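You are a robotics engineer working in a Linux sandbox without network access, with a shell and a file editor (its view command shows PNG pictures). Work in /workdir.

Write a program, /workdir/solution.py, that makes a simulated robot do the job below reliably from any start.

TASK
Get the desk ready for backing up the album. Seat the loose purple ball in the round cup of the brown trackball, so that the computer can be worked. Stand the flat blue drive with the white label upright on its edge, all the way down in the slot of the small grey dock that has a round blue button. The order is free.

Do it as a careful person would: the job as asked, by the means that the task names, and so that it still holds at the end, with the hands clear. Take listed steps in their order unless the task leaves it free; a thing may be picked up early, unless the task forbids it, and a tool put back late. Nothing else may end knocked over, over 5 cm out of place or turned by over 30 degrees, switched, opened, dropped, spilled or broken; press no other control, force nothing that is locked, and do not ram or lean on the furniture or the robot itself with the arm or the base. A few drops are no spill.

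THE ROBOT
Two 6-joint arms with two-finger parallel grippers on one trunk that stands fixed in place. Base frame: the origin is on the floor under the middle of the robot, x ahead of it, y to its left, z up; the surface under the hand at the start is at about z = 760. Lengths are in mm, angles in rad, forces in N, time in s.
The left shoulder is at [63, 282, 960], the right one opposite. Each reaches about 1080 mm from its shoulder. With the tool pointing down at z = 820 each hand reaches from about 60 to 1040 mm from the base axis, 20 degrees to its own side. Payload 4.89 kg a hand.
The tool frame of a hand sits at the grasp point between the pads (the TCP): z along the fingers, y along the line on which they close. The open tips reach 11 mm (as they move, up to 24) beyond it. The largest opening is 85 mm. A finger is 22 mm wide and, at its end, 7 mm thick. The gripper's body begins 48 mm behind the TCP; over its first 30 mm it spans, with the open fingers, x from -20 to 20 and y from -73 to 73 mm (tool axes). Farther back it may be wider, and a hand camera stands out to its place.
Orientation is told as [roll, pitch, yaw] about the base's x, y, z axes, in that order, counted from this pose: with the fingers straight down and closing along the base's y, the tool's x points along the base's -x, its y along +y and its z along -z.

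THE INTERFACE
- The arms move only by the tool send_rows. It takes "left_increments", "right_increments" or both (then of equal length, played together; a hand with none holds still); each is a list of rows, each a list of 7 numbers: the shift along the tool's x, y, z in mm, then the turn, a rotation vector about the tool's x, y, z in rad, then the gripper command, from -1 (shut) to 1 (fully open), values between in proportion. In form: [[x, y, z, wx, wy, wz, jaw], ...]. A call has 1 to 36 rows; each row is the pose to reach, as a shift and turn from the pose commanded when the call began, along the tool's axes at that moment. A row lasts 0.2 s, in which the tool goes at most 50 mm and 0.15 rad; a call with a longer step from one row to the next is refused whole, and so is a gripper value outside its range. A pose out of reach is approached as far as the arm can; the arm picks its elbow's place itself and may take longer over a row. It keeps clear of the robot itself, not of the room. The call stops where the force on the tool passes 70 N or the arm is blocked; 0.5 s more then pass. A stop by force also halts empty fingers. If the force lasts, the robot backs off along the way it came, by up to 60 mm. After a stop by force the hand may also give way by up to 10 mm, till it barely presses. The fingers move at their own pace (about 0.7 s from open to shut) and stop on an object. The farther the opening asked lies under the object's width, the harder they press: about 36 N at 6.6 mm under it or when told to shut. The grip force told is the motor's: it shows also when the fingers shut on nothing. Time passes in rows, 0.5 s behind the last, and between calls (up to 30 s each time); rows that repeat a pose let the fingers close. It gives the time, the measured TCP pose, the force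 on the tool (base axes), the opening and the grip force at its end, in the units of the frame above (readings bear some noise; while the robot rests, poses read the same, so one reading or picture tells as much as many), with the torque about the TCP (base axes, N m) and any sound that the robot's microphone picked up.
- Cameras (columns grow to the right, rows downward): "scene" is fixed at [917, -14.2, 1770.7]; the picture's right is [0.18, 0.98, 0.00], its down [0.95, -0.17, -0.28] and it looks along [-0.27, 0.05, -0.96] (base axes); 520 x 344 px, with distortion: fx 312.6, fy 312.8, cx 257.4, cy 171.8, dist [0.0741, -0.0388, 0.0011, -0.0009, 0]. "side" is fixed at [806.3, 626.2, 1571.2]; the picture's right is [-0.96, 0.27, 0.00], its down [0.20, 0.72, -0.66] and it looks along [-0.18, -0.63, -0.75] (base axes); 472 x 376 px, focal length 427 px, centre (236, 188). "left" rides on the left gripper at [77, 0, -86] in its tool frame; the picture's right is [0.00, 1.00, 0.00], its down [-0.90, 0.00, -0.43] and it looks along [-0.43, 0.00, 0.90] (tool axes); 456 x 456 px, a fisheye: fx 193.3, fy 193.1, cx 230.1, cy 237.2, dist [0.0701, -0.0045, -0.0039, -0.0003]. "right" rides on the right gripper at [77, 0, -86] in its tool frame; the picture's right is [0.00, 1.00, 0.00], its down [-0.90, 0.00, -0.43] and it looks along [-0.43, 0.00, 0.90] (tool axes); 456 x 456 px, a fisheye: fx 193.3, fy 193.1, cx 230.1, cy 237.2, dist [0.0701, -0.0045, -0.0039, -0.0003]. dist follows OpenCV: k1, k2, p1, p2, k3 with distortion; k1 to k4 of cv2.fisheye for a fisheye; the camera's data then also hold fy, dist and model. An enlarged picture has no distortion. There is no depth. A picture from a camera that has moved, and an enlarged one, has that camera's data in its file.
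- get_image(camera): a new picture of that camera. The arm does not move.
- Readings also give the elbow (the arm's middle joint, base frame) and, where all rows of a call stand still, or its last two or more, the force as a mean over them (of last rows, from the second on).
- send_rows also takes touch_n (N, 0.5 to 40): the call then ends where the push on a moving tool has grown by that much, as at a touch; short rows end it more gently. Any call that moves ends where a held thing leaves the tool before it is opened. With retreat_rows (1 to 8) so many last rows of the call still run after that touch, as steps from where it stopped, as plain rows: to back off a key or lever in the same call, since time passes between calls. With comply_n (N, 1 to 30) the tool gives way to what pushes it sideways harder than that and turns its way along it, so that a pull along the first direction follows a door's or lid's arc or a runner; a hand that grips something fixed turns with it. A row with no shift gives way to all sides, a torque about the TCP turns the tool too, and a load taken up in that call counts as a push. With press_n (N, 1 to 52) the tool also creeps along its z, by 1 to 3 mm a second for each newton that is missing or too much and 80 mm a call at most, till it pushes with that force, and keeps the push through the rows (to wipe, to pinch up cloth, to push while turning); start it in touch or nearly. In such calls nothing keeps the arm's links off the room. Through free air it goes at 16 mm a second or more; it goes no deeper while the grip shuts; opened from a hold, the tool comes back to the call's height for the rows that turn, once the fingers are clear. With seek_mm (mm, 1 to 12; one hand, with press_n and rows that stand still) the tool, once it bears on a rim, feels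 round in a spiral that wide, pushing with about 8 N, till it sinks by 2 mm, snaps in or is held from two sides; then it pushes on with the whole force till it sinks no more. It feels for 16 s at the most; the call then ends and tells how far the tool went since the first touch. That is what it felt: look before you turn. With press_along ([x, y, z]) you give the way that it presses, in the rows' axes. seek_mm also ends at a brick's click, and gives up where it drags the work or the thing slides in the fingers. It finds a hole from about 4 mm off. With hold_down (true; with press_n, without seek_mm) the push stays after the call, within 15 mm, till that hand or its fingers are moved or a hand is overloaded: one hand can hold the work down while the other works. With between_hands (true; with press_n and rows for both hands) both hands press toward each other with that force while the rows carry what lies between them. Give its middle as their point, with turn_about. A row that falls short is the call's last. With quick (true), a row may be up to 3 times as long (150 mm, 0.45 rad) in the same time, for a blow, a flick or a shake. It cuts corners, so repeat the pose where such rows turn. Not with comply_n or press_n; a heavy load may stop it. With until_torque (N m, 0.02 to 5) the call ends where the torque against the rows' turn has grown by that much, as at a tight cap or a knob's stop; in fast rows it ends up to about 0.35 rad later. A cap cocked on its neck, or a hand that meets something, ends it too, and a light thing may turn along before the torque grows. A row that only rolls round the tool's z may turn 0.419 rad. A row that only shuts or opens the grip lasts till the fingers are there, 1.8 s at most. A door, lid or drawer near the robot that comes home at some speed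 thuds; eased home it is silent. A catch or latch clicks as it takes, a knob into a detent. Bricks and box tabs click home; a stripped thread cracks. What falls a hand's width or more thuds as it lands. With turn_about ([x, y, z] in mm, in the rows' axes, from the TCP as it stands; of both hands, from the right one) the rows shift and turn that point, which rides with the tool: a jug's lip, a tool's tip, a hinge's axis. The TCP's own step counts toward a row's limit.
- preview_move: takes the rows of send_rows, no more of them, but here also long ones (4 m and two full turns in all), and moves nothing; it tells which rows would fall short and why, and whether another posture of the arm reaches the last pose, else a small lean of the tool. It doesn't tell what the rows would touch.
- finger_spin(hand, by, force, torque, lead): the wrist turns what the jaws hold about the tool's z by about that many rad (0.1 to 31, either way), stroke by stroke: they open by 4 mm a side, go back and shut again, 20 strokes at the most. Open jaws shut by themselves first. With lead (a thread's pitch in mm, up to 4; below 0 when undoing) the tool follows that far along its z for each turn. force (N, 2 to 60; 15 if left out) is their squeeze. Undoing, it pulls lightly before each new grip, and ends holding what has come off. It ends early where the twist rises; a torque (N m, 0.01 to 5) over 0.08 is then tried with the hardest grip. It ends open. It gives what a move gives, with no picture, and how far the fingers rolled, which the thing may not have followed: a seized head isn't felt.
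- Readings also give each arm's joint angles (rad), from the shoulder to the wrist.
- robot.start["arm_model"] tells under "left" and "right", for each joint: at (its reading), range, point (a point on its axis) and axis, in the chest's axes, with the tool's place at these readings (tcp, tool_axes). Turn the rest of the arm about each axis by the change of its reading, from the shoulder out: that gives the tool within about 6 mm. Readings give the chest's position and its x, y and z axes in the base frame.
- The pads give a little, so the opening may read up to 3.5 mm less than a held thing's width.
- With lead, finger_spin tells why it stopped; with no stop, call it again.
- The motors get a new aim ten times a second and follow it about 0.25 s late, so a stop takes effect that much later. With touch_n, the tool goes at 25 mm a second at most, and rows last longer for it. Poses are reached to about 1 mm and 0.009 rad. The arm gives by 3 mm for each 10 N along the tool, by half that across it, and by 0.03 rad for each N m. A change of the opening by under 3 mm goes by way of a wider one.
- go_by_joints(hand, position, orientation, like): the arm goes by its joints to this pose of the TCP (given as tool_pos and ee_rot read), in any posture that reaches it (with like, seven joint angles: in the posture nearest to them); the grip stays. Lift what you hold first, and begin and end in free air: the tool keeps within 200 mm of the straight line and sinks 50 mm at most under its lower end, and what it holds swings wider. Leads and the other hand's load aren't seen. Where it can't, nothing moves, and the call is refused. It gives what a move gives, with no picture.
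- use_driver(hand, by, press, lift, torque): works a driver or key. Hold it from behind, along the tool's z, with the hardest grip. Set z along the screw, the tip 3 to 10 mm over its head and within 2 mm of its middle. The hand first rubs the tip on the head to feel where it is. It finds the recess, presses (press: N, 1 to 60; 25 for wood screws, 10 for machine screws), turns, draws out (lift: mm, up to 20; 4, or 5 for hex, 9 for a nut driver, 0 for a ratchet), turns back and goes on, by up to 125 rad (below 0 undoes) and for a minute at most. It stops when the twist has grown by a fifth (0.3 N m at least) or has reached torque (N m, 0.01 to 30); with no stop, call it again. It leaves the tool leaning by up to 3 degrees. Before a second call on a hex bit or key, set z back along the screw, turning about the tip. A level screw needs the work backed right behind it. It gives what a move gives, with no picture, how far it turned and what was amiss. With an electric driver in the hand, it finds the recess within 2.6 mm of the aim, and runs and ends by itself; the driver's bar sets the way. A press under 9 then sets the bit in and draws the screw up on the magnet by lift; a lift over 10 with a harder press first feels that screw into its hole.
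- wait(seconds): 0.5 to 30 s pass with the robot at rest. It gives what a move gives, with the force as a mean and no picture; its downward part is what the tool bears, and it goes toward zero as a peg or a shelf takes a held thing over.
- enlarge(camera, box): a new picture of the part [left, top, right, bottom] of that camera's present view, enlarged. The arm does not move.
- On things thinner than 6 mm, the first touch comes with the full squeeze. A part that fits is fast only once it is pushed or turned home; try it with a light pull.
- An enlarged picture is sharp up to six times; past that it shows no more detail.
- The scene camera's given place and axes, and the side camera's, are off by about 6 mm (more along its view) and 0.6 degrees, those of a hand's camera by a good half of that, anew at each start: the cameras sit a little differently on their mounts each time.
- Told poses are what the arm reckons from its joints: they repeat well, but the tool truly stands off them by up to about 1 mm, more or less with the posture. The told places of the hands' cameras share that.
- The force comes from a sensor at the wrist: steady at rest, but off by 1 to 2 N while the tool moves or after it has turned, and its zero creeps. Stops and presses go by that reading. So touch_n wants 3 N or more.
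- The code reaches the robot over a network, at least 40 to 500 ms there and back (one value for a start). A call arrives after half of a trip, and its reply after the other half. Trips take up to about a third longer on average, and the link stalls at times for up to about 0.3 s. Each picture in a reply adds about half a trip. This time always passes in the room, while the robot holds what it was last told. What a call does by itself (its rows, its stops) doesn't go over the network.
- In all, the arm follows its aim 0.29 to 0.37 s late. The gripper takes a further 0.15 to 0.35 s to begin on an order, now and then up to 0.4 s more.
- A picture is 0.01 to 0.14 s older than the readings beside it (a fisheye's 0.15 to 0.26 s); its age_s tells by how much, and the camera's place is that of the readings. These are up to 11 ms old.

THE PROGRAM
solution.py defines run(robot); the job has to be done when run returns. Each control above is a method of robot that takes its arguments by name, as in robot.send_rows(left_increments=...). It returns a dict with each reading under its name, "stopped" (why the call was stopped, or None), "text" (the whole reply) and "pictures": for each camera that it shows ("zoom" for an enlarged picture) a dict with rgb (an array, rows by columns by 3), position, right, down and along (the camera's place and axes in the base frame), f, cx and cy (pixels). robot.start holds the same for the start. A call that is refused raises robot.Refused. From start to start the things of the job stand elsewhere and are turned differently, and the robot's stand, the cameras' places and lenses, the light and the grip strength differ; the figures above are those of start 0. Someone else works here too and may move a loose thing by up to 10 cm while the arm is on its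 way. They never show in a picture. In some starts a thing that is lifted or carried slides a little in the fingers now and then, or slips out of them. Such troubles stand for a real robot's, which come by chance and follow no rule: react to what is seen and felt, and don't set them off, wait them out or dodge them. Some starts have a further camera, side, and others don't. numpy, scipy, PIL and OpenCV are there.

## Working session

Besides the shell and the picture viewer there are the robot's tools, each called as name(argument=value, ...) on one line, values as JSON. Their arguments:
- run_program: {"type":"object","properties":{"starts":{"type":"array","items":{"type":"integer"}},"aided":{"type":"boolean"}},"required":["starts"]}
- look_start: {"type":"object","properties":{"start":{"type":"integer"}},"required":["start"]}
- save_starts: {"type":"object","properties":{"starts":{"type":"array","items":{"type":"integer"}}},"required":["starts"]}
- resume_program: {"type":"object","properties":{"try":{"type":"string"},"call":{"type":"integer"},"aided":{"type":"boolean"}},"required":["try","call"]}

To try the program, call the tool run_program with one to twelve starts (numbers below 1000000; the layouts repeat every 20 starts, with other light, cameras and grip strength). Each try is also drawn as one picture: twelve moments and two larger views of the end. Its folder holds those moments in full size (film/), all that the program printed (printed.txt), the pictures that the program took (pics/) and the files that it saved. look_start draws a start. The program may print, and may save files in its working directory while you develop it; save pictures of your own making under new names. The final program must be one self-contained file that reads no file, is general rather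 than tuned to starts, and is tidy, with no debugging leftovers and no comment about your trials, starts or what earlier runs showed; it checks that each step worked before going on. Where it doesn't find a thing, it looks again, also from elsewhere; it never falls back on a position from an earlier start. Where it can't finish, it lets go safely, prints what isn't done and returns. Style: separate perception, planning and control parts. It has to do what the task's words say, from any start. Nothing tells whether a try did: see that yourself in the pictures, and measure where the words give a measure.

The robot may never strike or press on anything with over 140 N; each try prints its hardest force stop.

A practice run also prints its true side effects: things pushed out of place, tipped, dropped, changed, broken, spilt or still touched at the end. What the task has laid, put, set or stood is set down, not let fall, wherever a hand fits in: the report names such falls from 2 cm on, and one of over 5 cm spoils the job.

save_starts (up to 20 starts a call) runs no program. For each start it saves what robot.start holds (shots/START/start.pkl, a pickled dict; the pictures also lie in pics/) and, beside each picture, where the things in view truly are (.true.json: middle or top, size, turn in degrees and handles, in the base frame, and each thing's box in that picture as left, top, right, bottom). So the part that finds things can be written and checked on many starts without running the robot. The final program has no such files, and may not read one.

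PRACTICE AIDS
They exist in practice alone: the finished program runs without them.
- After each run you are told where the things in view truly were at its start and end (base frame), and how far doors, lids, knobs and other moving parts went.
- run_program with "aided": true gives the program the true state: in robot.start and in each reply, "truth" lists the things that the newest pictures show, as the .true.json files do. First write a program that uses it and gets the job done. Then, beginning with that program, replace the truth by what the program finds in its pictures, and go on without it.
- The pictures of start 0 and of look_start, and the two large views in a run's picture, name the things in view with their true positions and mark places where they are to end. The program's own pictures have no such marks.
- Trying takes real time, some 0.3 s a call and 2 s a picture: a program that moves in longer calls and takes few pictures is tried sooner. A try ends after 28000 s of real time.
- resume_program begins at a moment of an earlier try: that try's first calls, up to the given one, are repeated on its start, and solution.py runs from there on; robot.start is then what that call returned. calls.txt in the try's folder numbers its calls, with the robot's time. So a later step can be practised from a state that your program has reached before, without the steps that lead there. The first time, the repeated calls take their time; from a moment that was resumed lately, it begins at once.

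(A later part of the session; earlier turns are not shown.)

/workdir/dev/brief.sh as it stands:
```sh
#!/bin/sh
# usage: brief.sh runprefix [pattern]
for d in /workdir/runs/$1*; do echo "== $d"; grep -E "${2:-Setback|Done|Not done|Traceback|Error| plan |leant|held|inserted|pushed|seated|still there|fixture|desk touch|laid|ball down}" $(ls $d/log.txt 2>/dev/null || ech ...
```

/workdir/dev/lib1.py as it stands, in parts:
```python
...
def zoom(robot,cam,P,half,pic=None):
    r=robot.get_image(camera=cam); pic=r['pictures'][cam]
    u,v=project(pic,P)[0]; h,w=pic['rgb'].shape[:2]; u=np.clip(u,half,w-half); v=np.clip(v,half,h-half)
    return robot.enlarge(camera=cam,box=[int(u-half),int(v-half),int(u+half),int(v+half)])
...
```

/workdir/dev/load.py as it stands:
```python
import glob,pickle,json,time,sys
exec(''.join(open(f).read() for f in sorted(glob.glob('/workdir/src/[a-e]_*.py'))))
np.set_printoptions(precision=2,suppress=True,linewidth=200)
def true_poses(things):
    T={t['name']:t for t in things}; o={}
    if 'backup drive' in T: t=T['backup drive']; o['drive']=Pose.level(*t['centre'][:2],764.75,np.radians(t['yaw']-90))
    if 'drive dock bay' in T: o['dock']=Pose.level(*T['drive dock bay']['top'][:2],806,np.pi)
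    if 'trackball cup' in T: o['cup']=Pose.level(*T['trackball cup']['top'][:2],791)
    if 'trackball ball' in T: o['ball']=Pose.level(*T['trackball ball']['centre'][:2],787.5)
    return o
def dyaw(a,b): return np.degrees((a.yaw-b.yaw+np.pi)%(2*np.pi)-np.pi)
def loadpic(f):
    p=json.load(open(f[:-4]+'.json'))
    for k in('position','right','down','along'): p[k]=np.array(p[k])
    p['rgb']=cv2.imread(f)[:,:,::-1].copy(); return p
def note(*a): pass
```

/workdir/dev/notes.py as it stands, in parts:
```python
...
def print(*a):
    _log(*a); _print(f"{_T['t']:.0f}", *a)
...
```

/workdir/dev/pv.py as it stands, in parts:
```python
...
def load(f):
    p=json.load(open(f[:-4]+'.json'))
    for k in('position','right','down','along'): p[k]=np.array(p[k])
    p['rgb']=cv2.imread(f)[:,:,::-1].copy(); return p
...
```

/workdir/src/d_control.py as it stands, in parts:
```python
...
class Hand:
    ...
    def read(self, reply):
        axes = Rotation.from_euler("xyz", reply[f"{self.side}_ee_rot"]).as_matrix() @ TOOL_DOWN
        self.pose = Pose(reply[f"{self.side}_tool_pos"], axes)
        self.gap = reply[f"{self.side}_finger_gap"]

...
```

run_program(starts=[11,46,19,4], aided=true)

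```text
start 11: the program ran to its end; ended at 563 s after 180 calls; force stops 0; side effects: none; picture: runs/015_start11/film.png
truly, at the start (base frame, mm): trackball ball middle [570.0, 369.0, 787.0], turned -76.0 degrees; trackball cup top [853.0, 255.0, 768.0], turned -90.0 degrees; backup drive middle [853.0, -51.0, 765.0], turned 59.0 degrees; drive dock bay top [866.0, -210.0, 773.0], turned -90.0 degrees; cassette lid middle [602.0, -222.0, 815.0], turned to 0.3 degrees (shut 0.0, open 100.0); tape eject key middle [551.0, -274.0, 815.0], turned to -0.0 degrees (shut 0.0, open 12.0); tape play key middle [508.0, -222.0, 810.0], slid to -0.0 (shut 0.0, open 3.0); tape rewind key middle [508.0, -178.0, 810.0], slid to -0.0 (shut 0.0, open 3.0); tape stop key middle [508.0, -266.0, 810.0], slid to -0.0 (shut 0.0, open 3.0); cassette player middle [612.0, -222.0, 787.0], turned -90.0 degrees; cassette middle [540.0, -30.0, 766.0], turned -83.0 degrees; cassette middle [660.0, -40.0, 766.0], turned -102.0 degrees; main click button middle [807.0, 283.0, 776.0], slid to -0.0 (shut 0.0, open 1.0); menu click button middle [810.0, 221.0, 776.0], slid to -0.0 (shut 0.0, open 1.0); keypad enter key middle [838.0, 512.0, 767.0], slid to -0.0 (shut 0.0, open 1.0); trackpad click plate middle [886.0, 415.0, 768.0], slid to -0.0 (shut 0.0, open 1.0)
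truly, at the end (base frame, mm): trackball ball middle [570.0, 369.0, 787.0], turned -76.0 degrees; trackball cup top [853.0, 255.0, 768.0], turned -90.0 degrees; backup drive middle [866.0, -210.0, 823.0], turned -90.0 degrees; drive dock bay top [866.0, -210.0, 773.0], turned -90.0 degrees; copy button middle [824.0, -182.0, 808.0], slid to -0.0 (shut 0.0, open 2.0); drive dock middle [850.0, -210.0, 783.0], turned -90.0 degrees; player lead middle [853.0, -297.0, 766.0]; dock lead middle [945.0, -247.0, 767.0]; cassette lid middle [602.0, -222.0, 815.0], turned to 0.3 degrees (shut 0.0, open 100.0); cassette player middle [612.0, -222.0, 787.0], turned -90.0 degrees; cassette middle [660.0, -40.0, 766.0], turned -102.0 degrees; tape eject key middle [551.0, -274.0, 815.0], turned to -0.0 degrees (shut 0.0, open 12.0); tape play key middle [508.0, -222.0, 810.0], slid to -0.0 (shut 0.0, open 3.0); tape rewind key middle [508.0, -178.0, 810.0], slid to -0.0 (shut 0.0, open 3.0); tape stop key middle [508.0, -266.0, 810.0], slid to -0.0 (shut 0.0, open 3.0); cassette middle [540.0, -30.0, 766.0], turned -83.0 degrees
truly, parts that move: cassette lid turns from 0 (shut) to 100 (open) degrees: 0.3 at the start, 0.3 to 0.3 on the way, 0.3 at the end; tape eject key turns from 0 (shut) to 12 (open) degrees: -0 at the start, -0 to -0 on the way, -0 at the end; tape play key slides from 0 (shut) to 3 (open) mm: -0 at the start, -0 to -0 on the way, -0 at the end; tape rewind key slides from 0 (shut) to 3 (open) mm: -0 at the start, -0 to -0 on the way, -0 at the end; tape stop key slides from 0 (shut) to 3 (open) mm: -0 at the start, -0 to -0 on the way, -0 at the end; main click button slides from 0 (shut) to 1 (open) mm: -0 at the start, -0 to -0 on the way, -0 at the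 end; menu click button slides from 0 (shut) to 1 (open) mm: -0 at the start, -0 to -0 on the way, -0 at the end; keypad enter key slides from 0 (shut) to 1 (open) mm: -0 at the start, -0 to -0 on the way, -0 at the end
134 Setback: test drop at 0.63.
408 Setback: test drop at 0.46.
562 result True

start 46: the program ran to its end; ended at 527 s after 153 calls; force stops 0; side effects: none; picture: runs/015_start46/film.png
truly, at the start (base frame, mm): trackball ball middle [514.0, 287.0, 787.0], turned -150.0 degrees; trackball cup top [803.0, 305.0, 768.0], turned -90.0 degrees; backup drive middle [793.0, 23.0, 765.0], turned 72.0 degrees; drive dock bay top [816.0, -160.0, 773.0], turned -90.0 degrees; cassette lid middle [552.0, -172.0, 815.0], turned to 0.3 degrees (shut 0.0, open 100.0); tape rewind key middle [458.0, -128.0, 810.0], slid to -0.0 (shut 0.0, open 3.0); tape play key middle [458.0, -172.0, 810.0], slid to -0.0 (shut 0.0, open 3.0); tape eject key middle [501.0, -224.0, 815.0], turned to -0.0 degrees (shut 0.0, open 12.0); cassette player middle [562.0, -172.0, 787.0], turned -90.0 degrees; tape stop key middle [458.0, -216.0, 810.0], slid to -0.0 (shut 0.0, open 3.0); cassette middle [610.0, 10.0, 766.0], turned -102.0 degrees; cassette middle [490.0, 20.0, 766.0], turned -83.0 degrees; copy button middle [774.0, -132.0, 808.0], slid to -0.0 (shut 0.0, open 2.0); main click button middle [757.0, 333.0, 776.0], slid to -0.0 (shut 0.0, open 1.0); menu click button middle [760.0, 271.0, 776.0], slid to -0.0 (shut 0.0, open 1.0); drive dock middle [800.0, -160.0, 783.0], turned -90.0 degrees
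truly, at the end (base frame, mm): trackball ball middle [514.0, 287.0, 787.0], turned -150.0 degrees; trackball cup top [803.0, 305.0, 768.0], turned -90.0 degrees; backup drive middle [817.0, -159.0, 823.0], turned -90.0 degrees; drive dock bay top [816.0, -160.0, 773.0], turned -90.0 degrees; copy button middle [774.0, -132.0, 808.0], slid to -0.0 (shut 0.0, open 2.0); drive dock middle [800.0, -160.0, 783.0], turned -90.0 degrees; player lead middle [803.0, -247.0, 766.0]; dock lead middle [895.0, -197.0, 767.0]; cassette lid middle [552.0, -172.0, 815.0], turned to 0.3 degrees (shut 0.0, open 100.0); cassette player middle [562.0, -172.0, 787.0], turned -90.0 degrees; cassette middle [610.0, 10.0, 766.0], turned -102.0 degrees; tape eject key middle [501.0, -224.0, 815.0], turned to -0.0 degrees (shut 0.0, open 12.0); tape play key middle [458.0, -172.0, 810.0], slid to -0.0 (shut 0.0, open 3.0); tape rewind key middle [458.0, -128.0, 810.0], slid to -0.0 (shut 0.0, open 3.0); tape stop key middle [458.0, -216.0, 810.0], slid to -0.0 (shut 0.0, open 3.0); cassette middle [490.0, 20.0, 766.0], turned -83.0 degrees
truly, parts that move: cassette lid turns from 0 (shut) to 100 (open) degrees: 0.3 at the start, 0.3 to 0.3 on the way, 0.3 at the end; tape rewind key slides from 0 (shut) to 3 (open) mm: -0 at the start, -0 to -0 on the way, -0 at the end; tape play key slides from 0 (shut) to 3 (open) mm: -0 at the start, -0 to -0 on the way, -0 at the end; tape eject key turns from 0 (shut) to 12 (open) degrees: -0 at the start, -0 to -0 on the way, -0 at the end; tape stop key slides from 0 (shut) to 3 (open) mm: -0 at the start, -0 to -0 on the way, -0 at the end; copy button slides from 0 (shut) to 2 (open) mm: -0 at the start, -0 to -0 on the way, -0 at the end; main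 click button slides from 0 (shut) to 1 (open) mm: -0 at the start, -0 to -0 on the way, -0 at the end; menu click button slides from 0 (shut) to 1 (open) mm: -0 at the start, -0 to -0 on the way, -0 at the end
100 Setback: test drop at 0.77.
214 Setback: the drive couldn't be brought into a hold fit for docking.
377 Setback: test drop at 0.36.
526 result True

start 19: the program ran to its end; ended at 490 s after 173 calls; force stops 0; side effects: none; picture: runs/015_start19/film.png
truly, at the start (base frame, mm): trackball ball middle [711.0, 396.0, 787.0], turned -119.0 degrees; trackball cup top [853.0, 255.0, 768.0], turned -90.0 degrees; backup drive middle [783.0, 38.0, 765.0], turned 125.0 degrees; drive dock bay top [866.0, -210.0, 773.0], turned -90.0 degrees; tape rewind key middle [508.0, -178.0, 810.0], slid to -0.0 (shut 0.0, open 3.0); tape play key middle [508.0, -222.0, 810.0], slid to -0.0 (shut 0.0, open 3.0); cassette lid middle [602.0, -222.0, 815.0], turned to 0.3 degrees (shut 0.0, open 100.0); tape eject key middle [551.0, -274.0, 815.0], turned to -0.0 degrees (shut 0.0, open 12.0); tape stop key middle [508.0, -266.0, 810.0], slid to -0.0 (shut 0.0, open 3.0); cassette player middle [612.0, -222.0, 787.0], turned -90.0 degrees; cassette middle [540.0, -30.0, 766.0], turned -83.0 degrees; cassette middle [660.0, -40.0, 766.0], turned -102.0 degrees; main click button middle [807.0, 283.0, 776.0], slid to -0.0 (shut 0.0, open 1.0); copy button middle [824.0, -182.0, 808.0], slid to -0.0 (shut 0.0, open 2.0); menu click button middle [810.0, 221.0, 776.0], slid to -0.0 (shut 0.0, open 1.0); keypad enter key middle [838.0, 512.0, 767.0], slid to -0.0 (shut 0.0, open 1.0)
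truly, at the end (base frame, mm): trackball ball middle [711.0, 396.0, 787.0], turned -119.0 degrees; trackball cup top [853.0, 255.0, 768.0], turned -90.0 degrees; backup drive middle [866.0, -210.0, 823.0], turned -90.0 degrees; drive dock bay top [866.0, -210.0, 773.0], turned -90.0 degrees; copy button middle [824.0, -182.0, 808.0], slid to -0.0 (shut 0.0, open 2.0); drive dock middle [850.0, -210.0, 783.0], turned -90.0 degrees; player lead middle [853.0, -297.0, 766.0]; dock lead middle [945.0, -247.0, 767.0]; cassette lid middle [602.0, -222.0, 815.0], turned to 0.3 degrees (shut 0.0, open 100.0); cassette player middle [612.0, -222.0, 787.0], turned -90.0 degrees; cassette middle [660.0, -40.0, 766.0], turned -102.0 degrees; tape eject key middle [551.0, -274.0, 815.0], turned to -0.0 degrees (shut 0.0, open 12.0); tape play key middle [508.0, -222.0, 810.0], slid to -0.0 (shut 0.0, open 3.0); tape rewind key middle [508.0, -178.0, 810.0], slid to -0.0 (shut 0.0, open 3.0); tape stop key middle [508.0, -266.0, 810.0], slid to -0.0 (shut 0.0, open 3.0); cassette middle [540.0, -30.0, 766.0], turned -83.0 degrees
truly, parts that move: tape rewind key slides from 0 (shut) to 3 (open) mm: -0 at the start, -0 to -0 on the way, -0 at the end; tape play key slides from 0 (shut) to 3 (open) mm: -0 at the start, -0 to -0 on the way, -0 at the end; cassette lid turns from 0 (shut) to 100 (open) degrees: 0.3 at the start, 0.3 to 0.3 on the way, 0.3 at the end; tape eject key turns from 0 (shut) to 12 (open) degrees: -0 at the start, -0 to -0 on the way, -0 at the end; tape stop key slides from 0 (shut) to 3 (open) mm: -0 at the start, -0 to -0 on the way, -0 at the end; main click button slides from 0 (shut) to 1 (open) mm: -0 at the start, -0 to -0 on the way, -0 at the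 end; copy button slides from 0 (shut) to 2 (open) mm: -0 at the start, -0 to -0 on the way, -0 at the end; menu click button slides from 0 (shut) to 1 (open) mm: -0 at the start, -0 to -0 on the way, -0 at the end
77 Setback: something is in the fingers' way to the drive.
141 Setback: what the right hand held has slipped out.
206 Setback: what the left hand held has slipped out.
320 Setback: what the right hand held has slipped out.
372 Setback: what the right hand held has slipped out.
490 result True

start 4: the program ran to its end; ended at 544 s after 179 calls; force stops 0; side effects: none; picture: runs/015_start4/film.png
truly, at the start (base frame, mm): trackball ball middle [506.0, 328.0, 787.0], turned -120.0 degrees; trackball cup top [853.0, 255.0, 768.0], turned -90.0 degrees; backup drive middle [875.0, -29.0, 765.0], turned 88.0 degrees; drive dock bay top [866.0, -210.0, 773.0], turned -90.0 degrees; tape rewind key middle [508.0, -178.0, 810.0], slid to -0.0 (shut 0.0, open 3.0); cassette lid middle [602.0, -222.0, 815.0], turned to 0.3 degrees (shut 0.0, open 100.0); tape play key middle [508.0, -222.0, 810.0], slid to -0.0 (shut 0.0, open 3.0); tape eject key middle [551.0, -274.0, 815.0], turned to -0.0 degrees (shut 0.0, open 12.0); tape stop key middle [508.0, -266.0, 810.0], slid to -0.0 (shut 0.0, open 3.0); cassette player middle [612.0, -222.0, 787.0], turned -90.0 degrees; cassette middle [540.0, -30.0, 766.0], turned -83.0 degrees; cassette middle [660.0, -40.0, 766.0], turned -102.0 degrees; main click button middle [807.0, 283.0, 776.0], slid to -0.0 (shut 0.0, open 1.0); keypad full-stop key middle [838.0, 531.0, 767.0], slid to -0.0 (shut 0.0, open 1.0); menu click button middle [810.0, 221.0, 776.0], slid to -0.0 (shut 0.0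, open 1.0); keypad zero key middle [838.0, 558.0, 767.0], slid to -0.0 (shut 0.0, open 1.0)
truly, at the end (base frame, mm): trackball ball middle [506.0, 328.0, 787.0], turned -120.0 degrees; trackball cup top [853.0, 255.0, 768.0], turned -90.0 degrees; backup drive middle [868.0, -210.0, 823.0], turned -90.0 degrees; drive dock bay top [866.0, -210.0, 773.0], turned -90.0 degrees; copy button middle [824.0, -182.0, 808.0], slid to -0.0 (shut 0.0, open 2.0); drive dock middle [850.0, -210.0, 783.0], turned -90.0 degrees; player lead middle [853.0, -297.0, 766.0]; dock lead middle [945.0, -247.0, 767.0]; cassette lid middle [602.0, -222.0, 815.0], turned to 0.3 degrees (shut 0.0, open 100.0); cassette player middle [612.0, -222.0, 787.0], turned -90.0 degrees; cassette middle [660.0, -40.0, 766.0], turned -102.0 degrees; tape eject key middle [551.0, -274.0, 815.0], turned to -0.0 degrees (shut 0.0, open 12.0); tape play key middle [508.0, -222.0, 810.0], slid to -0.0 (shut 0.0, open 3.0); tape rewind key middle [508.0, -178.0, 810.0], slid to -0.0 (shut 0.0, open 3.0); tape stop key middle [508.0, -266.0, 810.0], slid to -0.0 (shut 0.0, open 3.0); cassette middle [540.0, -30.0, 766.0], turned -83.0 degrees
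truly, parts that move: tape rewind key slides from 0 (shut) to 3 (open) mm: -0 at the start, -0 to -0 on the way, -0 at the end; cassette lid turns from 0 (shut) to 100 (open) degrees: 0.3 at the start, 0.3 to 0.3 on the way, 0.3 at the end; tape play key slides from 0 (shut) to 3 (open) mm: -0 at the start, -0 to -0 on the way, -0 at the end; tape eject key turns from 0 (shut) to 12 (open) degrees: -0 at the start, -0 to -0 on the way, -0 at the end; tape stop key slides from 0 (shut) to 3 (open) mm: -0 at the start, -0 to -0 on the way, -0 at the end; main click button slides from 0 (shut) to 1 (open) mm: -0 at the start, -0 to -0 on the way, -0 at the end; keypad full-stop key slides from 0 (shut) to 1 (open) mm: -0 at the start, -0 to -0 on the way, -0 at the end; menu click button slides from 0 (shut) to 1 (open) mm: -0 at the start, -0 to -0 on the way, -0 at the end
76 Setback: what the right hand held has slipped out.
139 Setback: test drop at 0.37.
192 Setback: something is in the fingers' way to the drive.
371 Setback: something is in the fingers' way to the drive.
466 Setback: what the right hand held has slipped out.
544 result True
```

```bash
cd /workdir && dev/brief.sh 015 'Setback|Traceback|Error| plan |inserted|candidate drive|touch [3-9]' | cut -c1-150 | sed 's/  */ /g'; grep -A75 'test drop at 0.77' runs/015_start46/log.txt | grep -v '^   \.' | cut -c1-130 | sed "s/(' ball[^)]*),//" | head -40
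```

```text
== /workdir/runs/015_start11
48 candidate drive flat scene 0.79 <[861. -49. 764.8] yaw -30.0>
56 plan <[853.2 -51.6 764.8] yaw -31.0> transfer(P(right 0 c1) room 12 to <[840. 0. 764.8] yaw -30.4>)
99 plan <[839.6 -0.4 764.8] yaw -30.2> dock(P(right 45 c1) room 12 to None)
Setback: test drop at 0.63.
149 candidate drive flat scene 0.63 <[1233. 545. 764.8] yaw 180.0>
149 candidate drive flat scene 0.62 <[915. 470. 764.8] yaw 90.0>
158 candidate drive slab scene 0.62 <[780. -82. 764.8] yaw -50.0>
178 plan <[772. -84.9 764.8] yaw -46.6> transfer(P(left 15 c1) room 1 to <[840. -30. 764.8] yaw -52.3>)
231 plan <[844.9 -29.2 764.8] yaw -52.0> flip(P(right 45 c1) room 12 to <[840. -30. 764.8] yaw -162.3>)
294 plan <[837.3 -30.6 764.8] yaw 17.9> transfer(P(left 0 c1) room 12 to <[840. 0. 764.8] yaw -30.4>)
367 plan <[845. 0.3 764.8] yaw -30.3> dock(P(right 45 c1) room 12 to None)
Setback: test drop at 0.46.
424 candidate drive flat scene 0.75 <[840. -31. 764.8] yaw -70.0>
434 plan <[834.5 -31.4 764.8] yaw -73.7> transfer(P(left 0 c1) room 12 to <[840. -30. 764.8] yaw -52.3>)
482 plan <[846. -31.3 764.8] yaw -52.3> dock(P(right 45 c1) room 12 to None)
539 inserted 33.03
545 inserted 33.47
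553 inserted 0.23
== /workdir/runs/015_start19
44 candidate drive flat scene 0.81 <[786. 41. 764.8] yaw 30.0>
52 plan <[782.8 37.8 764.8] yaw 34.7> transfer(P(left 0 c1) room 12 to <[810. 60. 764.8] yaw 74.0>)
77 desk touch 9.39
Setback: something is in the fingers' way to the drive.
103 candidate drive flat scene 0.82 <[846. 17. 764.8] yaw 40.0>
112 plan <[844.3 14. 764.8] yaw 36.7> dock(P(right 41 c1) room 12 to None)
Setback: what the right hand held has slipped out.
160 candidate drive flat scene 0.83 <[846. -16. 764.8] yaw 40.0>
168 plan <[843.8 -20.4 764.8] yaw 43.7> transfer(P(left 0 c1) room 12 to <[840. 0. 764.8] yaw 69.6>)
Setback: what the left hand held has slipped out.
231 candidate drive flat scene 0.84 <[843. -7. 764.8] yaw 60.0>
239 plan <[838.8 -10.6 764.8] yaw 61.1> transfer(P(left 0 c1) room 12 to <[840. 0. 764.8] yaw 69.6>)
284 plan <[836. -3.8 764.8] yaw 69.0> dock(P(right 41 c1) room 12 to None)
Setback: what the right hand held has slipped out.
335 candidate drive flat scene 0.79 <[855. -91. 764.8] yaw 80.0>
343 plan <[852.5 -96.7 764.8] yaw 85.1> transfer(P(right 0 c1) room 12 to <[840. 0. 764.8] yaw 69.6>)
Setback: what the right hand held has slipped out.
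390 candidate drive flat scene 0.82 <[846. -43. 764.8] yaw 80.0>
398 plan <[844.1 -45.7 764.8] yaw 76.6> transfer(P(right 0 c1) room 12 to <[840. 0. 764.8] yaw 69.6>)
437 plan <[839.8 -0.2 764.8] yaw 69.8> dock(P(right 45 c1) room 12 to None)
482 inserted -0.06
== /workdir/runs/015_start4
44 candidate drive flat scene 0.78 <[879. -28. 764.8] yaw 0.0>
52 plan <[876. -29.4 764.8] yaw -1.8> dock(P(right 41 c1) room 12 to None)
Setback: what the right hand held has slipped out.
97 candidate drive flat scene 0.78 <[879. -28. 764.8] yaw 0.0>
106 plan <[875.6 -28.8 764.8] yaw -1.9> dock(P(right 41 c1) room 12 to None)
Setback: test drop at 0.37.
155 candidate drive flat scene 0.75 <[801. -37. 764.8] yaw -30.0>
163 plan <[799.3 -36.5 764.8] yaw -27.1> transfer(P(left 0 c-1) room 12 to <[840. 0. 764.8] yaw -30.4>)
181 plan <[800.3 -36.7 758.7] yaw -26.4> transfer(P(left 0 c-1) room 12 to <[840. 0. 764.8] yaw -30.4>)
192 desk touch 6.24
Setback: something is in the fingers' way to the drive.
214 candidate drive flat scene 0.75 <[801. -37. 764.8] yaw -30.0>
223 plan <[799.4 -36.9 764.8] yaw -27.1> transfer(P(left 0 c-1) room 12 to <[840. 0. 764.8] yaw -30.4>)
240 plan <[800.3 -36.9 758.7] yaw -26.4> transfer(P(right 0 c1) room 12 to <[840. 0. 764.8] yaw -30.4>)
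262 plan <[799.5 -36.4 764.8] yaw -27.0> transfer(P(left 0 c-1) room 12 to <[840. 0. 764.8] yaw -30.4>)
283 plan <[800.2 -37.3 758.7] yaw -26.4> transfer(P(right 0 c1) room 12 to <[840. 0. 764.8] yaw -30.4>)
303 plan <[799.3 -36.3 764.8] yaw -27.0> transfer(P(left 0 c-1) room 12 to <[840. 0. 764.8] yaw -30.4>)
324 plan <[800.3 -36.8 758.6] yaw -26.4> transfer(P(right 0 c1) room 12 to <[840. 0. 764.8] yaw -30.4>)
345 plan <[799.4 -36.3 764.8] yaw -27.0> transfer(P(left 0 c-1) room 12 to <[840. 0. 764.8] yaw -30.4>)
371 desk touch 5.72
Setback: something is in the fingers' way to the drive.
393 candidate drive flat scene 0.75 <[801. -37. 764.8] yaw -30.0>
401 plan <[799.4 -36.5 764.8] yaw -27.1> transfer(P(right 0 c1) room 12 to <[840. 0. 764.8] yaw -30.4>)
441 plan <[839.4 -0.1 764.8] yaw -30.4> dock(P(right 45 c1) room 12 to None)
Setback: what the right hand held has slipped out.
485 candidate drive flat scene 0.77 <[843. -28. 764.8] yaw -40.0>
493 plan <[839.2 -29.2 764.8] yaw -38.4> dock(P(right 45 c1) room 12 to None)
536 inserted -3.72
== /workdir/runs/015_start46
48 candidate drive flat scene 0.80 <[795. 32. 764.8] yaw -20.0>
58 plan <[793.1 22.8 764.8] yaw -17.4> dock(P(right 45 c1) room 12 to None)
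Setback: test drop at 0.77.
114 candidate drive flat scene 0.83 <[843. -49. 764.8] yaw -130.0>
123 plan <[841.9 -54.9 789.4] yaw -129.9> transfer(P(right -15 c-1) room 12 to <[810. 30. 764.8] yaw -47.8>)
137 plan <[846.2 -49.9 787.3] yaw -129.9> transfer(P(right -15 c-1) room 12 to <[810. 30. 764.8] yaw -47.8>)
146 plan <[842. -55. 789.] yaw -130.0> transfer(P(right -15 c-1) room 12 to <[810. 30. 764.8] yaw -47.8>)
155 plan <[846. -49.9 787.2] yaw -129.9> transfer(P(right -15 c-1) room 12 to <[810. 30. 764.8] yaw -47.8>)
162 plan <[842.1 -55.1 789.2] yaw -130.0> transfer(P(right -15 c-1) room 12 to <[810. 30. 764.8] yaw -47.8>)
172 plan <[845.9 -49.8 788. ] yaw -130.0> transfer(P(right -15 c-1) room 12 to <[810. 30. 764.8] yaw -47.8>)
180 plan <[842.1 -55. 788.8] yaw -130.1> transfer(P(right -15 c-1) room 12 to <[810. 30. 764.8] yaw -47.8>)
189 plan <[846. -49.8 787.8] yaw -130.1> transfer(P(right -15 c-1) room 12 to <[810. 30. 764.8] yaw -47.8>)
198 plan <[842. -55. 789.] yaw -130.1> transfer(P(right -15 c-1) room 12 to <[810. 30. 764.8] yaw -47.8>)
206 plan <[846. -50. 787.4] yaw -130.0> transfer(P(right -15 c-1) room 12 to <[810. 30. 764.8] yaw -47.8>)
Setback: the drive couldn't be brought into a hold fit for docking.
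235 candidate drive flat scene 0.83 <[843. -49. 764.8] yaw -130.0>
244 plan <[841.9 -54.7 789. ] yaw -129.9> transfer(P(right -15 c-1) room 12 to <[810. 30. 764.8] yaw -47.8>)
258 plan <[845.8 -49.9 787.5] yaw -130.0> transfer(P(right -15 c-1) room 12 to <[810. 30. 764.8] yaw -47.8>)
265 plan <[842. -55. 789.1] yaw -130.2> transfer(P(right -15 c-1) room 12 to <[810. 30. 764.8] yaw -47.8>)
274 plan <[846.1 -50. 787.7] yaw -130.0> transfer(P(right -15 c-1) room 12 to <[810. 30. 764.8] yaw -47.8>)
281 plan <[842. -55.2 788.9] yaw -130.1> transfer(P(right -15 c-1) room 12 to <[810. 30. 764.8] yaw -47.8>)
289 plan <[846. -49.6 788. ] yaw -130.0> transfer(P(right -15 c-1) room 12 to <[810. 30. 764.8] yaw -47.8>)
299 plan <[842.1 -55.1 789.2] yaw -130.2> transfer(P(right -15 c-1) room 12 to <[810. 30. 764.8] yaw -47.8>)
343 plan <[809.6 29.7 764.8] yaw -48.2> dock(P(right 45 c1) room 12 to None)
Setback: test drop at 0.36.
394 candidate drive flat scene 0.78 <[795. 38. 764.8] yaw -70.0>
403 plan <[793.9 29.5 764.8] yaw -70.2> transfer(P(left 0 c1) room 12 to <[810. 30. 764.8] yaw -47.8>)
457 plan <[812. 25.1 764.8] yaw -47.3> dock(P(right 45 c1) room 12 to None)
517 inserted 0.23
Setback: test drop at 0.77.
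   = truth [ ('drive', [842.0, -55.0, 789.0], -35.0, 24)]
106 drive seated 0.21 0.49 [  8.55 -12.56  -0.6    0.02   0.01   0.  ]
114 candidate drive flat scene 0.83 <[843.  -49.  764.8] yaw -130.0>
   = truth [ ('drive', [842.0, -55.0, 789.0], -35.0, 24)]
123 fit drive flat 0.76 0.66 <[859.2 -54.7 753.2] yaw -122.2> 8.21
123 fit drive flat 0.76 0.50 <[855.4 -60.2 754.7] yaw -122.3> 4.03
123 fit drive flat 0.76 0.58 <[858.3 -53.3 758. ] yaw -119.1> 8.20
123 fit drive flat 0.76 0.46 <[851.5 -65.  757.6] yaw -119.2> 7.17
123 fit drive flat 0.76 0.54 <[859.1 -48.9 765.7] yaw -122.1> 6.61
123 fit drive flat 0.75 1.00 <[841.9 -54.9 789.4] yaw -129.9> 23.83
123 plan <[841.9 -54.9 789.4] yaw -129.9> transfer(P(right -15 c-1) room 12 to <[810.   30.  764.8] yaw -47.8>)
   = truth [ ('drive', [842.0, -55.0, 789.0], -35.0, 24)]
137 fit drive flat 0.65 0.66 <[842.9 -53.9 783.9] yaw -129.2> 3.82
137 fit drive flat 0.65 0.67 <[838.4 -59.8 784.5] yaw -129.3> 11.12
137 fit drive flat 0.65 0.91 <[846.2 -49.9 787.3] yaw -129.9> 20.10
137 fit drive flat 0.65 0.67 <[836.9 -61.8 783.2] yaw -129.1> 9.06
137 fit drive flat 0.65 0.72 <[849.2 -45.4 788.8] yaw -130.0> 18.80
137 plan <[846.2 -49.9 787.3] yaw -129.9> transfer(P(right -15 c-1) room 12 to <[810.   30.  764.8] yaw -47.8>)
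   = truth [ ('drive', [842.0, -55.0, 789.0], -35.0, 24)]
146 fit drive flat 0.62 0.70 <[838.9 -59.4 789. ] yaw -124.3> 14.79
146 fit drive flat 0.62 0.58 <[838.2 -61.1 786.1] yaw -127.9> 12.18
146 fit drive flat 0.62 0.72 <[840.2 -56.7 790.8] yaw -125.3> 14.86
146 fit drive flat 0.62 0.43 <[831.  -71.9 786.4] yaw -125.0> 1.71
146 fit drive flat 0.62 0.73 <[844.2 -52.  788.6] yaw -125.2> 14.83
146 fit drive flat 0.65 0.52 <[836.7 -53.6 783.2] yaw -134.7> 39.77
146 fit drive flat 0.65 0.61 <[841.4 -55.3 783.5] yaw -128.4> 41.31
146 fit drive flat 0.65 0.62 <[841.5 -55.2 783.8] yaw -128.4> 41.30
146 fit drive flat 0.65 1.00 <[842. -55. 789.] yaw -130.0> 24.56
146 plan <[842. -55. 789.] yaw -130.0> transfer(P(right -15 c-1) room 12 to <[810.   30.  764.8] yaw -47.8>)
   = truth [ ('drive', [842.0, -55.0, 789.0], -35.0, 24)]
155 fit drive flat 0.63 0.70 <[842.6 -53.8 784. ] yaw -129.3> 3.60
155 fit drive flat 0.63 0.68 <[838.1 -59.9 784.5] yaw -129.4> 10.95
155 fit drive flat 0.63 0.88 <[846.  -49.9 787.2] yaw -129.9> 19.95
155 fit drive flat 0.63 0.65 <[836.7 -61.7 783.6] yaw -129.2> 8.43
155 fit drive flat 0.63 0.54 <[849.4 -45.  787.5] yaw -129.3> 22.94
155 plan <[846.  -49.9 787.2] yaw -129.9> transfer(P(right -15 c-1) room 12 to <[810.   30.  764.8] yaw -47.8>)
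   = truth [ ('drive', [842.0, -55.0, 789.0], -35.0, 24)]
162 fit drive flat 0.62 0.72 <[839.  -59.4 789.4] yaw -124.3> 14.80
162 fit drive flat 0.62 0.65 <[838.2 -60.8 787.8] yaw -128.4> 13.00
```

```bash
cd /workdir && cat > dev/bench_data.py <<'EOF'
# collects (picture, truth, logged fits) for every drive fit in aided runs
exec(open('/workdir/dev/load.py').read())
import re,ast
def collect(prefixes):
    rows=[]
    for p in prefixes:
      for d in sorted(glob.glob(f'runs/{p}*')):
        L=open(d+'/log.txt').read().split('\n'); zs=sorted(glob.glob(d+'/pics/*zoom.png')); k=-1
        me={'l':np.zeros(6),'r':np.zeros(6)}; side='l'; gap=85
        for i,l in enumerate(L):
            if l.startswith('   .'): side=l.split()[2]; gap=float(re.search(r'gap ([-\d.]+)',l)[1])
            m=re.search(r'fixture (\w+) .*> \[(.*)\]',l)
            if m: me['l' if m[1]=='cup' else 'r']=np.r_[np.array(m[2].split(),float)[:3],0,0,0]
            if l.startswith('   = truth'):
                k+=1; T={t[0]:t for t in ast.literal_eval(l[11:])}; fits=[]; j=i+1
                while ' fit drive ' in L[j]:
                    m=re.search(r'fit drive (\w+) ([\d.]+) ([\d.]+) <\[(.*?)\] yaw (.*?)> (.*)',L[j]); j+=1
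                    fits.append((float(m[3]),np.array(m[4].split(),float),float(m[5]),float(m[6]),m[1]))
                if fits and 'drive' in T: rows.append(dict(f=zs[k],truth=T['drive'],fits=fits,me=me[side].copy(),held=gap<75,side=side))
    return rows
if __name__=='__main__':
    rows=collect(sys.argv[1:]); pickle.dump(rows,open('dev/bench.pkl','wb')); print(len(rows))
    for n,r in enumerate(rows):
        b=max(r['fits'],key=lambda f:f[0]); e=b[1]-r['truth'][1]
        if b[0]>0.8 and np.linalg.norm(e)>3.2: print(n,r['f'][5:],r['side'],'held' if r['held'] else '',r['truth'][1:],b[0],e.round(1),b[3],b[4],len(r['fits']))
EOF
python3 dev/bench_data.py 011 012 013 014 015
```

```text
277
64 012_start10/pics/032_zoom.png l  ([986.0, 65.0, 765.0], -94.0, 0) 1.0 [ 4.8 -0.2 -0.6] 0.48 flat 1
65 012_start10/pics/044_zoom.png l  ([852.0, 120.0, 765.0], -94.0, 0) 1.0 [ 4.2  0.5 -1.7] 0.73 flat 1
66 012_start10/pics/047_zoom.png l  ([852.0, 120.0, 765.0], -94.0, 0) 1.0 [ 3.7  0.6 -1.9] 0.63 flat 1
67 012_start10/pics/060_zoom.png l  ([807.0, 139.0, 765.0], -94.0, 0) 1.0 [ 4.3  0.3 -1.7] 0.62 flat 1
71 012_start13/pics/046_zoom.png l  ([855.0, -56.0, 765.0], 159.0, 0) 1.0 [ 0.3 -1.4  4.5] 0.29 flat 1
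72 012_start13/pics/060_zoom.png l  ([854.0, -6.0, 765.0], 159.0, 0) 1.0 [ 0.2 -0.9  4.2] 0.37 flat 1
190 015_start11/pics/079_zoom.png l  ([772.0, -84.0, 765.0], -137.0, 180) 0.92 [-2.7 -0.5 -1.7] 0.82 slab 5
191 015_start11/pics/093_zoom.png l  ([841.0, -30.0, 765.0], -142.0, 180) 0.94 [3.7 0.8 0.9] 2.59 slab 1
194 015_start11/pics/123_zoom.png l  ([837.0, -30.0, 765.0], 108.0, 0) 1.0 [-0.6 -3.8  0.4] 0.19 flat 1
195 015_start11/pics/142_zoom.png l  ([841.0, -1.0, 765.0], 60.0, 0) 1.0 [3.7 1.4 1.4] 0.43 flat 1
199 015_start11/pics/183_zoom.png l  ([842.0, -32.0, 765.0], 38.0, 0) 1.0 [3.7 0.8 1.7] 0.41 flat 1
213 015_start19/pics/126_zoom.png l  ([840.0, -2.0, 765.0], 159.0, 0) 1.0 [-4.1 -1.8  0.2] 0.93 flat 1
228 015_start4/pics/084_zoom.png l  ([799.0, -36.0, 765.0], 63.0, 0) 1.0 [ 1.3 -0.7 -6.3] 0.93 flat 1
229 015_start4/pics/087_zoom.png l  ([799.0, -36.0, 765.0], 63.0, 0) 1.0 [ 1.5 -0.9 -6.7] 0.41 flat 1
231 015_start4/pics/108_zoom.png l  ([799.0, -36.0, 765.0], 63.0, 0) 1.0 [ 1.3 -0.9 -6.3] 0.72 flat 1
233 015_start4/pics/121_zoom.png l  ([799.0, -36.0, 765.0], 63.0, 0) 1.0 [ 1.2 -1.3 -6.3] 0.9 flat 1
235 015_start4/pics/133_zoom.png l  ([799.0, -36.0, 765.0], 63.0, 0) 1.0 [ 1.3 -0.8 -6.4] 0.36 flat 1
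237 015_start4/pics/145_zoom.png l  ([799.0, -36.0, 765.0], 63.0, 0) 1.0 [ 1.3 -1.  -6.1] 0.55 flat 1
251 015_start46/pics/057_zoom.png r  ([842.0, -55.0, 789.0], -35.0, 24) 0.91 [ 4.2  5.1 -1.7] 20.1 flat 5
253 015_start46/pics/063_zoom.png r  ([842.0, -55.0, 789.0], -35.0, 24) 0.88 [ 4.   5.1 -1.8] 19.95 flat 5
255 015_start46/pics/069_zoom.png r  ([842.0, -55.0, 789.0], -35.0, 24) 0.87 [ 3.9  5.2 -1. ] 26.89 flat 5
257 015_start46/pics/074_zoom.png r  ([842.0, -55.0, 789.0], -35.0, 24) 0.89 [ 4.   5.2 -1.2] 26.83 flat 5
259 015_start46/pics/079_zoom.png r  ([842.0, -55.0, 789.0], -35.0, 24) 0.89 [ 4.   5.  -1.6] 26.06 flat 5
262 015_start46/pics/095_zoom.png r  ([842.0, -55.0, 789.0], -35.0, 24) 0.88 [ 3.8  5.1 -1.5] 26.51 flat 5
264 015_start46/pics/100_zoom.png r  ([842.0, -55.0, 789.0], -35.0, 24) 0.88 [ 4.1  5.  -1.3] 26.55 flat 5
266 015_start46/pics/105_zoom.png r  ([842.0, -55.0, 789.0], -35.0, 24) 0.88 [ 4.   5.4 -1. ] 27.13 flat 5
272 015_start46/pics/150_zoom.png l  ([794.0, 29.0, 765.0], 20.0, 0) 1.0 [ 2.3  3.4 -4. ] 0.44 flat 1
273 015_start46/pics/164_zoom.png l  ([811.0, 29.0, 765.0], 42.0, 0) 1.0 [ 1.4 -4.1 -3.3] 0.46 flat 1
```

```bash
cd /workdir && grep 'fixture dock' runs/015_start11/log.txt runs/011_start11/log.txt; grep -B9 -A26 'inserted 33.03' runs/015_start11/log.txt | sed "s/(' ball[^)]*),//; s/stopped in.*//; s/  */ /g" | cut -c1-120;  grep -B12 -A8 'inserted -3.72' runs/015_start4/log.txt | sed "s/(' ball[^)]*),//; s/stopped in.*//; s/  */ /g" | cut -c1-120
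```

```text
runs/015_start11/log.txt:38 fixture dock 0.96 <[ 866.  -210.3  806. ] yaw -179.9> [ 1.05 -2.86 -6.   -0.    0.    0.  ]
runs/011_start11/log.txt:126 fixture dock 0.96 <[ 866.  -210.4  806. ] yaw -179.9> [ 1.08 -2.73 -5.87 -0.    0.    0.  ]
 . 530.0 r n24 {'touch_n': 10} [ 858.2 -210.4 914.6] err 0.2 0.006 gap 70.1 f [3.3, 2.3, -2.2] 
 = truth [ ('drive', [866.0, -211.0, 887.0], -90.0, 73)]
530 fit drive flat 0.76 1.00 <[ 865.2 -210.7 887.7] yaw -179.7> 72.27
530 held [-0.28 0.36 0.26 0. 0. 0. ]
530 still there dock 0.83 [-0.76 -0.07 0.14]
 . 533.1 r n7 [ 851. -209.9 892.2] err 0.7 0.004 gap 70.1 f [3.3, 2.0, -1.1] 
 . 534.9 r n4 [ 851. -209.8 891.9] err 0.5 0.009 gap 70.1 f [3.4, 1.8, -1.9] 
 . 536.7 r n4 [ 851.2 -210.1 890.6] err 0.9 0.009 gap 70.1 f [3.2, 1.9, -1.7] 
 . 538.7 r n13 {'touch_n': 4.0} [ 851.3 -210.2 879.4] err 37.8 0.003 gap 70.1 f [0.4, 0.1, 0.9] 
539 inserted 33.03
 . 540.5 r n4 [ 851.3 -210.2 894. ] err 0.4 0.003 gap 70.1 f [0.0, -0.2, -1.0] 
 = truth [ ('drive', [867.0, -210.0, 871.0], -90.0, 91)]
540 fit drive flat 0.84 1.00 <[ 866.2 -210.3 870.6] yaw 5.6> 90.69
540 held [-0.05 -0.16 0.18 -0.02 0. -0. ]
540 still there dock 1.00 [-1.05 -0.16 0.21]
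 . 543.1 r n4 [ 851.6 -210. 891.8] err 0.3 0.007 gap 70.1 f [0.0, 0.1, -0.5] 
 . 545.0 r n13 {'touch_n': 4.0} [ 851.8 -209.7 880. ] err 37.2 0.002 gap 70.1 f [0.6, 0.0, 1.1] 
545 inserted 33.47
 . 546.8 r n4 [ 851.9 -210. 894.2] err 0.5 0.002 gap 70.1 f [0.0, -0.2, -1.3] 
 = truth [ ('drive', [868.0, -210.0, 870.0], -91.0, 90)]
547 fit drive flat 0.82 1.00 <[ 865.9 -210.2 870.4] yaw 159.8> 89.44
547 held [ 0.24 -0.1 0.56 0.02 -0.01 -0. ]
547 still there dock 0.89 [-1.28 -0.06 0.11]
 . 549.4 r n4 [ 849.4 -210.3 891.9] err 0.5 0.007 gap 70.1 f [0.2, -0.2, -1.0] 
 . 553.2 r n13 {'touch_n': 4.0} [ 850.1 -210.1 846.9] err 4.1 0.005 gap 70.1 f [-0.4, -0.1, 0.4] 
553 inserted 0.23
 . 554.8 r n2 {'touch_n': 10} [ 849.7 -210.1 846.8] err 6.1 0.005 gap 70.1 f [0.9, -0.3, 0.8] 
555 pushed 0.20
 . 556.6 r n4 [ 849.8 -210.3 848.1] err 0.7 0.000 gap 70.1 f [0.2, 0.1, -0.8] 
 . 558.1 r n1 [ 849.8 -210.3 848.2] err 0.1 0.004 gap 85.1 f [0.4, -0.3, 0.1] 
 . 560.3 r n6 [ 799.6 -210.1 897.5] err 0.4 0.001 gap 85.1 f [0.6, -0.1, -0.3] 
 . 562.1 r n4 [ 802.4 -210.1 906.2] err 0.5 0.003 gap 85.1 f [0.3, 0.0, -0.2] 
 = truth [ ('drive', [866.0, -210.0, 823.0], -90.0, 90)]
562 drive seated 0.89 1.00 [-0.32 0.13 0.39 0. 0. 0. ]
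result True
 . 527.4 r n26 {'touch_n': 10} [ 858.4 -210.2 914.1] err 0.7 0.010 gap 70.0 f [-1.8, -3.2, 0.2] 
 = truth [ ('drive', [867.0, -210.0, 885.0], -91.0, 75)]
527 fit drive flat 0.70 1.00 <[ 866.7 -210.1 885.1] yaw 179.2> 74.68
527 held [ 1.46 -0.48 -1.55 -0.02 0.04 -0. ]
527 still there dock 0.91 [-0.44 -0.24 -0.05]
 . 530.1 r n7 [ 850.9 -210.5 894.4] err 0.6 0.007 gap 70.0 f [-1.8, -3.8, -0.1] 
 = truth [ ('drive', [867.0, -210.0, 869.0], -90.0, 90)]
530 fit drive flat 0.78 1.00 <[ 866.3 -210.3 868.6] yaw 70.3> 90.04
530 held [-0.05 0.01 0.19 0.02 0. -0. ]
530 still there dock 0.91 [-1. 0.13 0.13]
 . 532.1 r n4 [ 851.6 -211.2 893.7] err 0.6 0.007 gap 70.0 f [-2.0, -3.3, -0.3] 
 . 535.5 r n13 {'touch_n': 4.0} [ 851.4 -211.1 845. ] err 0.4 0.001 gap 70.0 f [0.2, -0.3, 0.5] 
536 inserted -3.72
 . 536.6 r n2 {'touch_n': 10} [ 850.9 -211.1 844.8] err 5.8 0.008 gap 70.0 f [-1.7, -0.7, 9.9] 
537 pushed -3.79
 . 538.2 r n4 [ 851.1 -211. 844.8] err 2.0 0.002 gap 70.0 f [-0.4, -0.1, 6.8] 
 . 540.0 r n1 [ 851. -211.1 844.9] err 0.2 0.002 gap 84.7 f [0.4, -0.1, -0.2] 
 . 541.9 r n6 [ 803.5 -211.1 891.4] err 4.1 0.010 gap 84.7 f [0.2, 0.3, -0.2] 
 . 543.5 r n4 [ 802.9 -210.7 906.8] err 0.5 0.005 gap 84.7 f [0.2, 0.2, -0.7] 
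 = truth [ ('drive', [868.0, -210.0, 823.0], -90.0, 90)]
544 drive seated 0.87 1.00 [-0.64 0.43 -1.38 -0. -0. 0. ]
```

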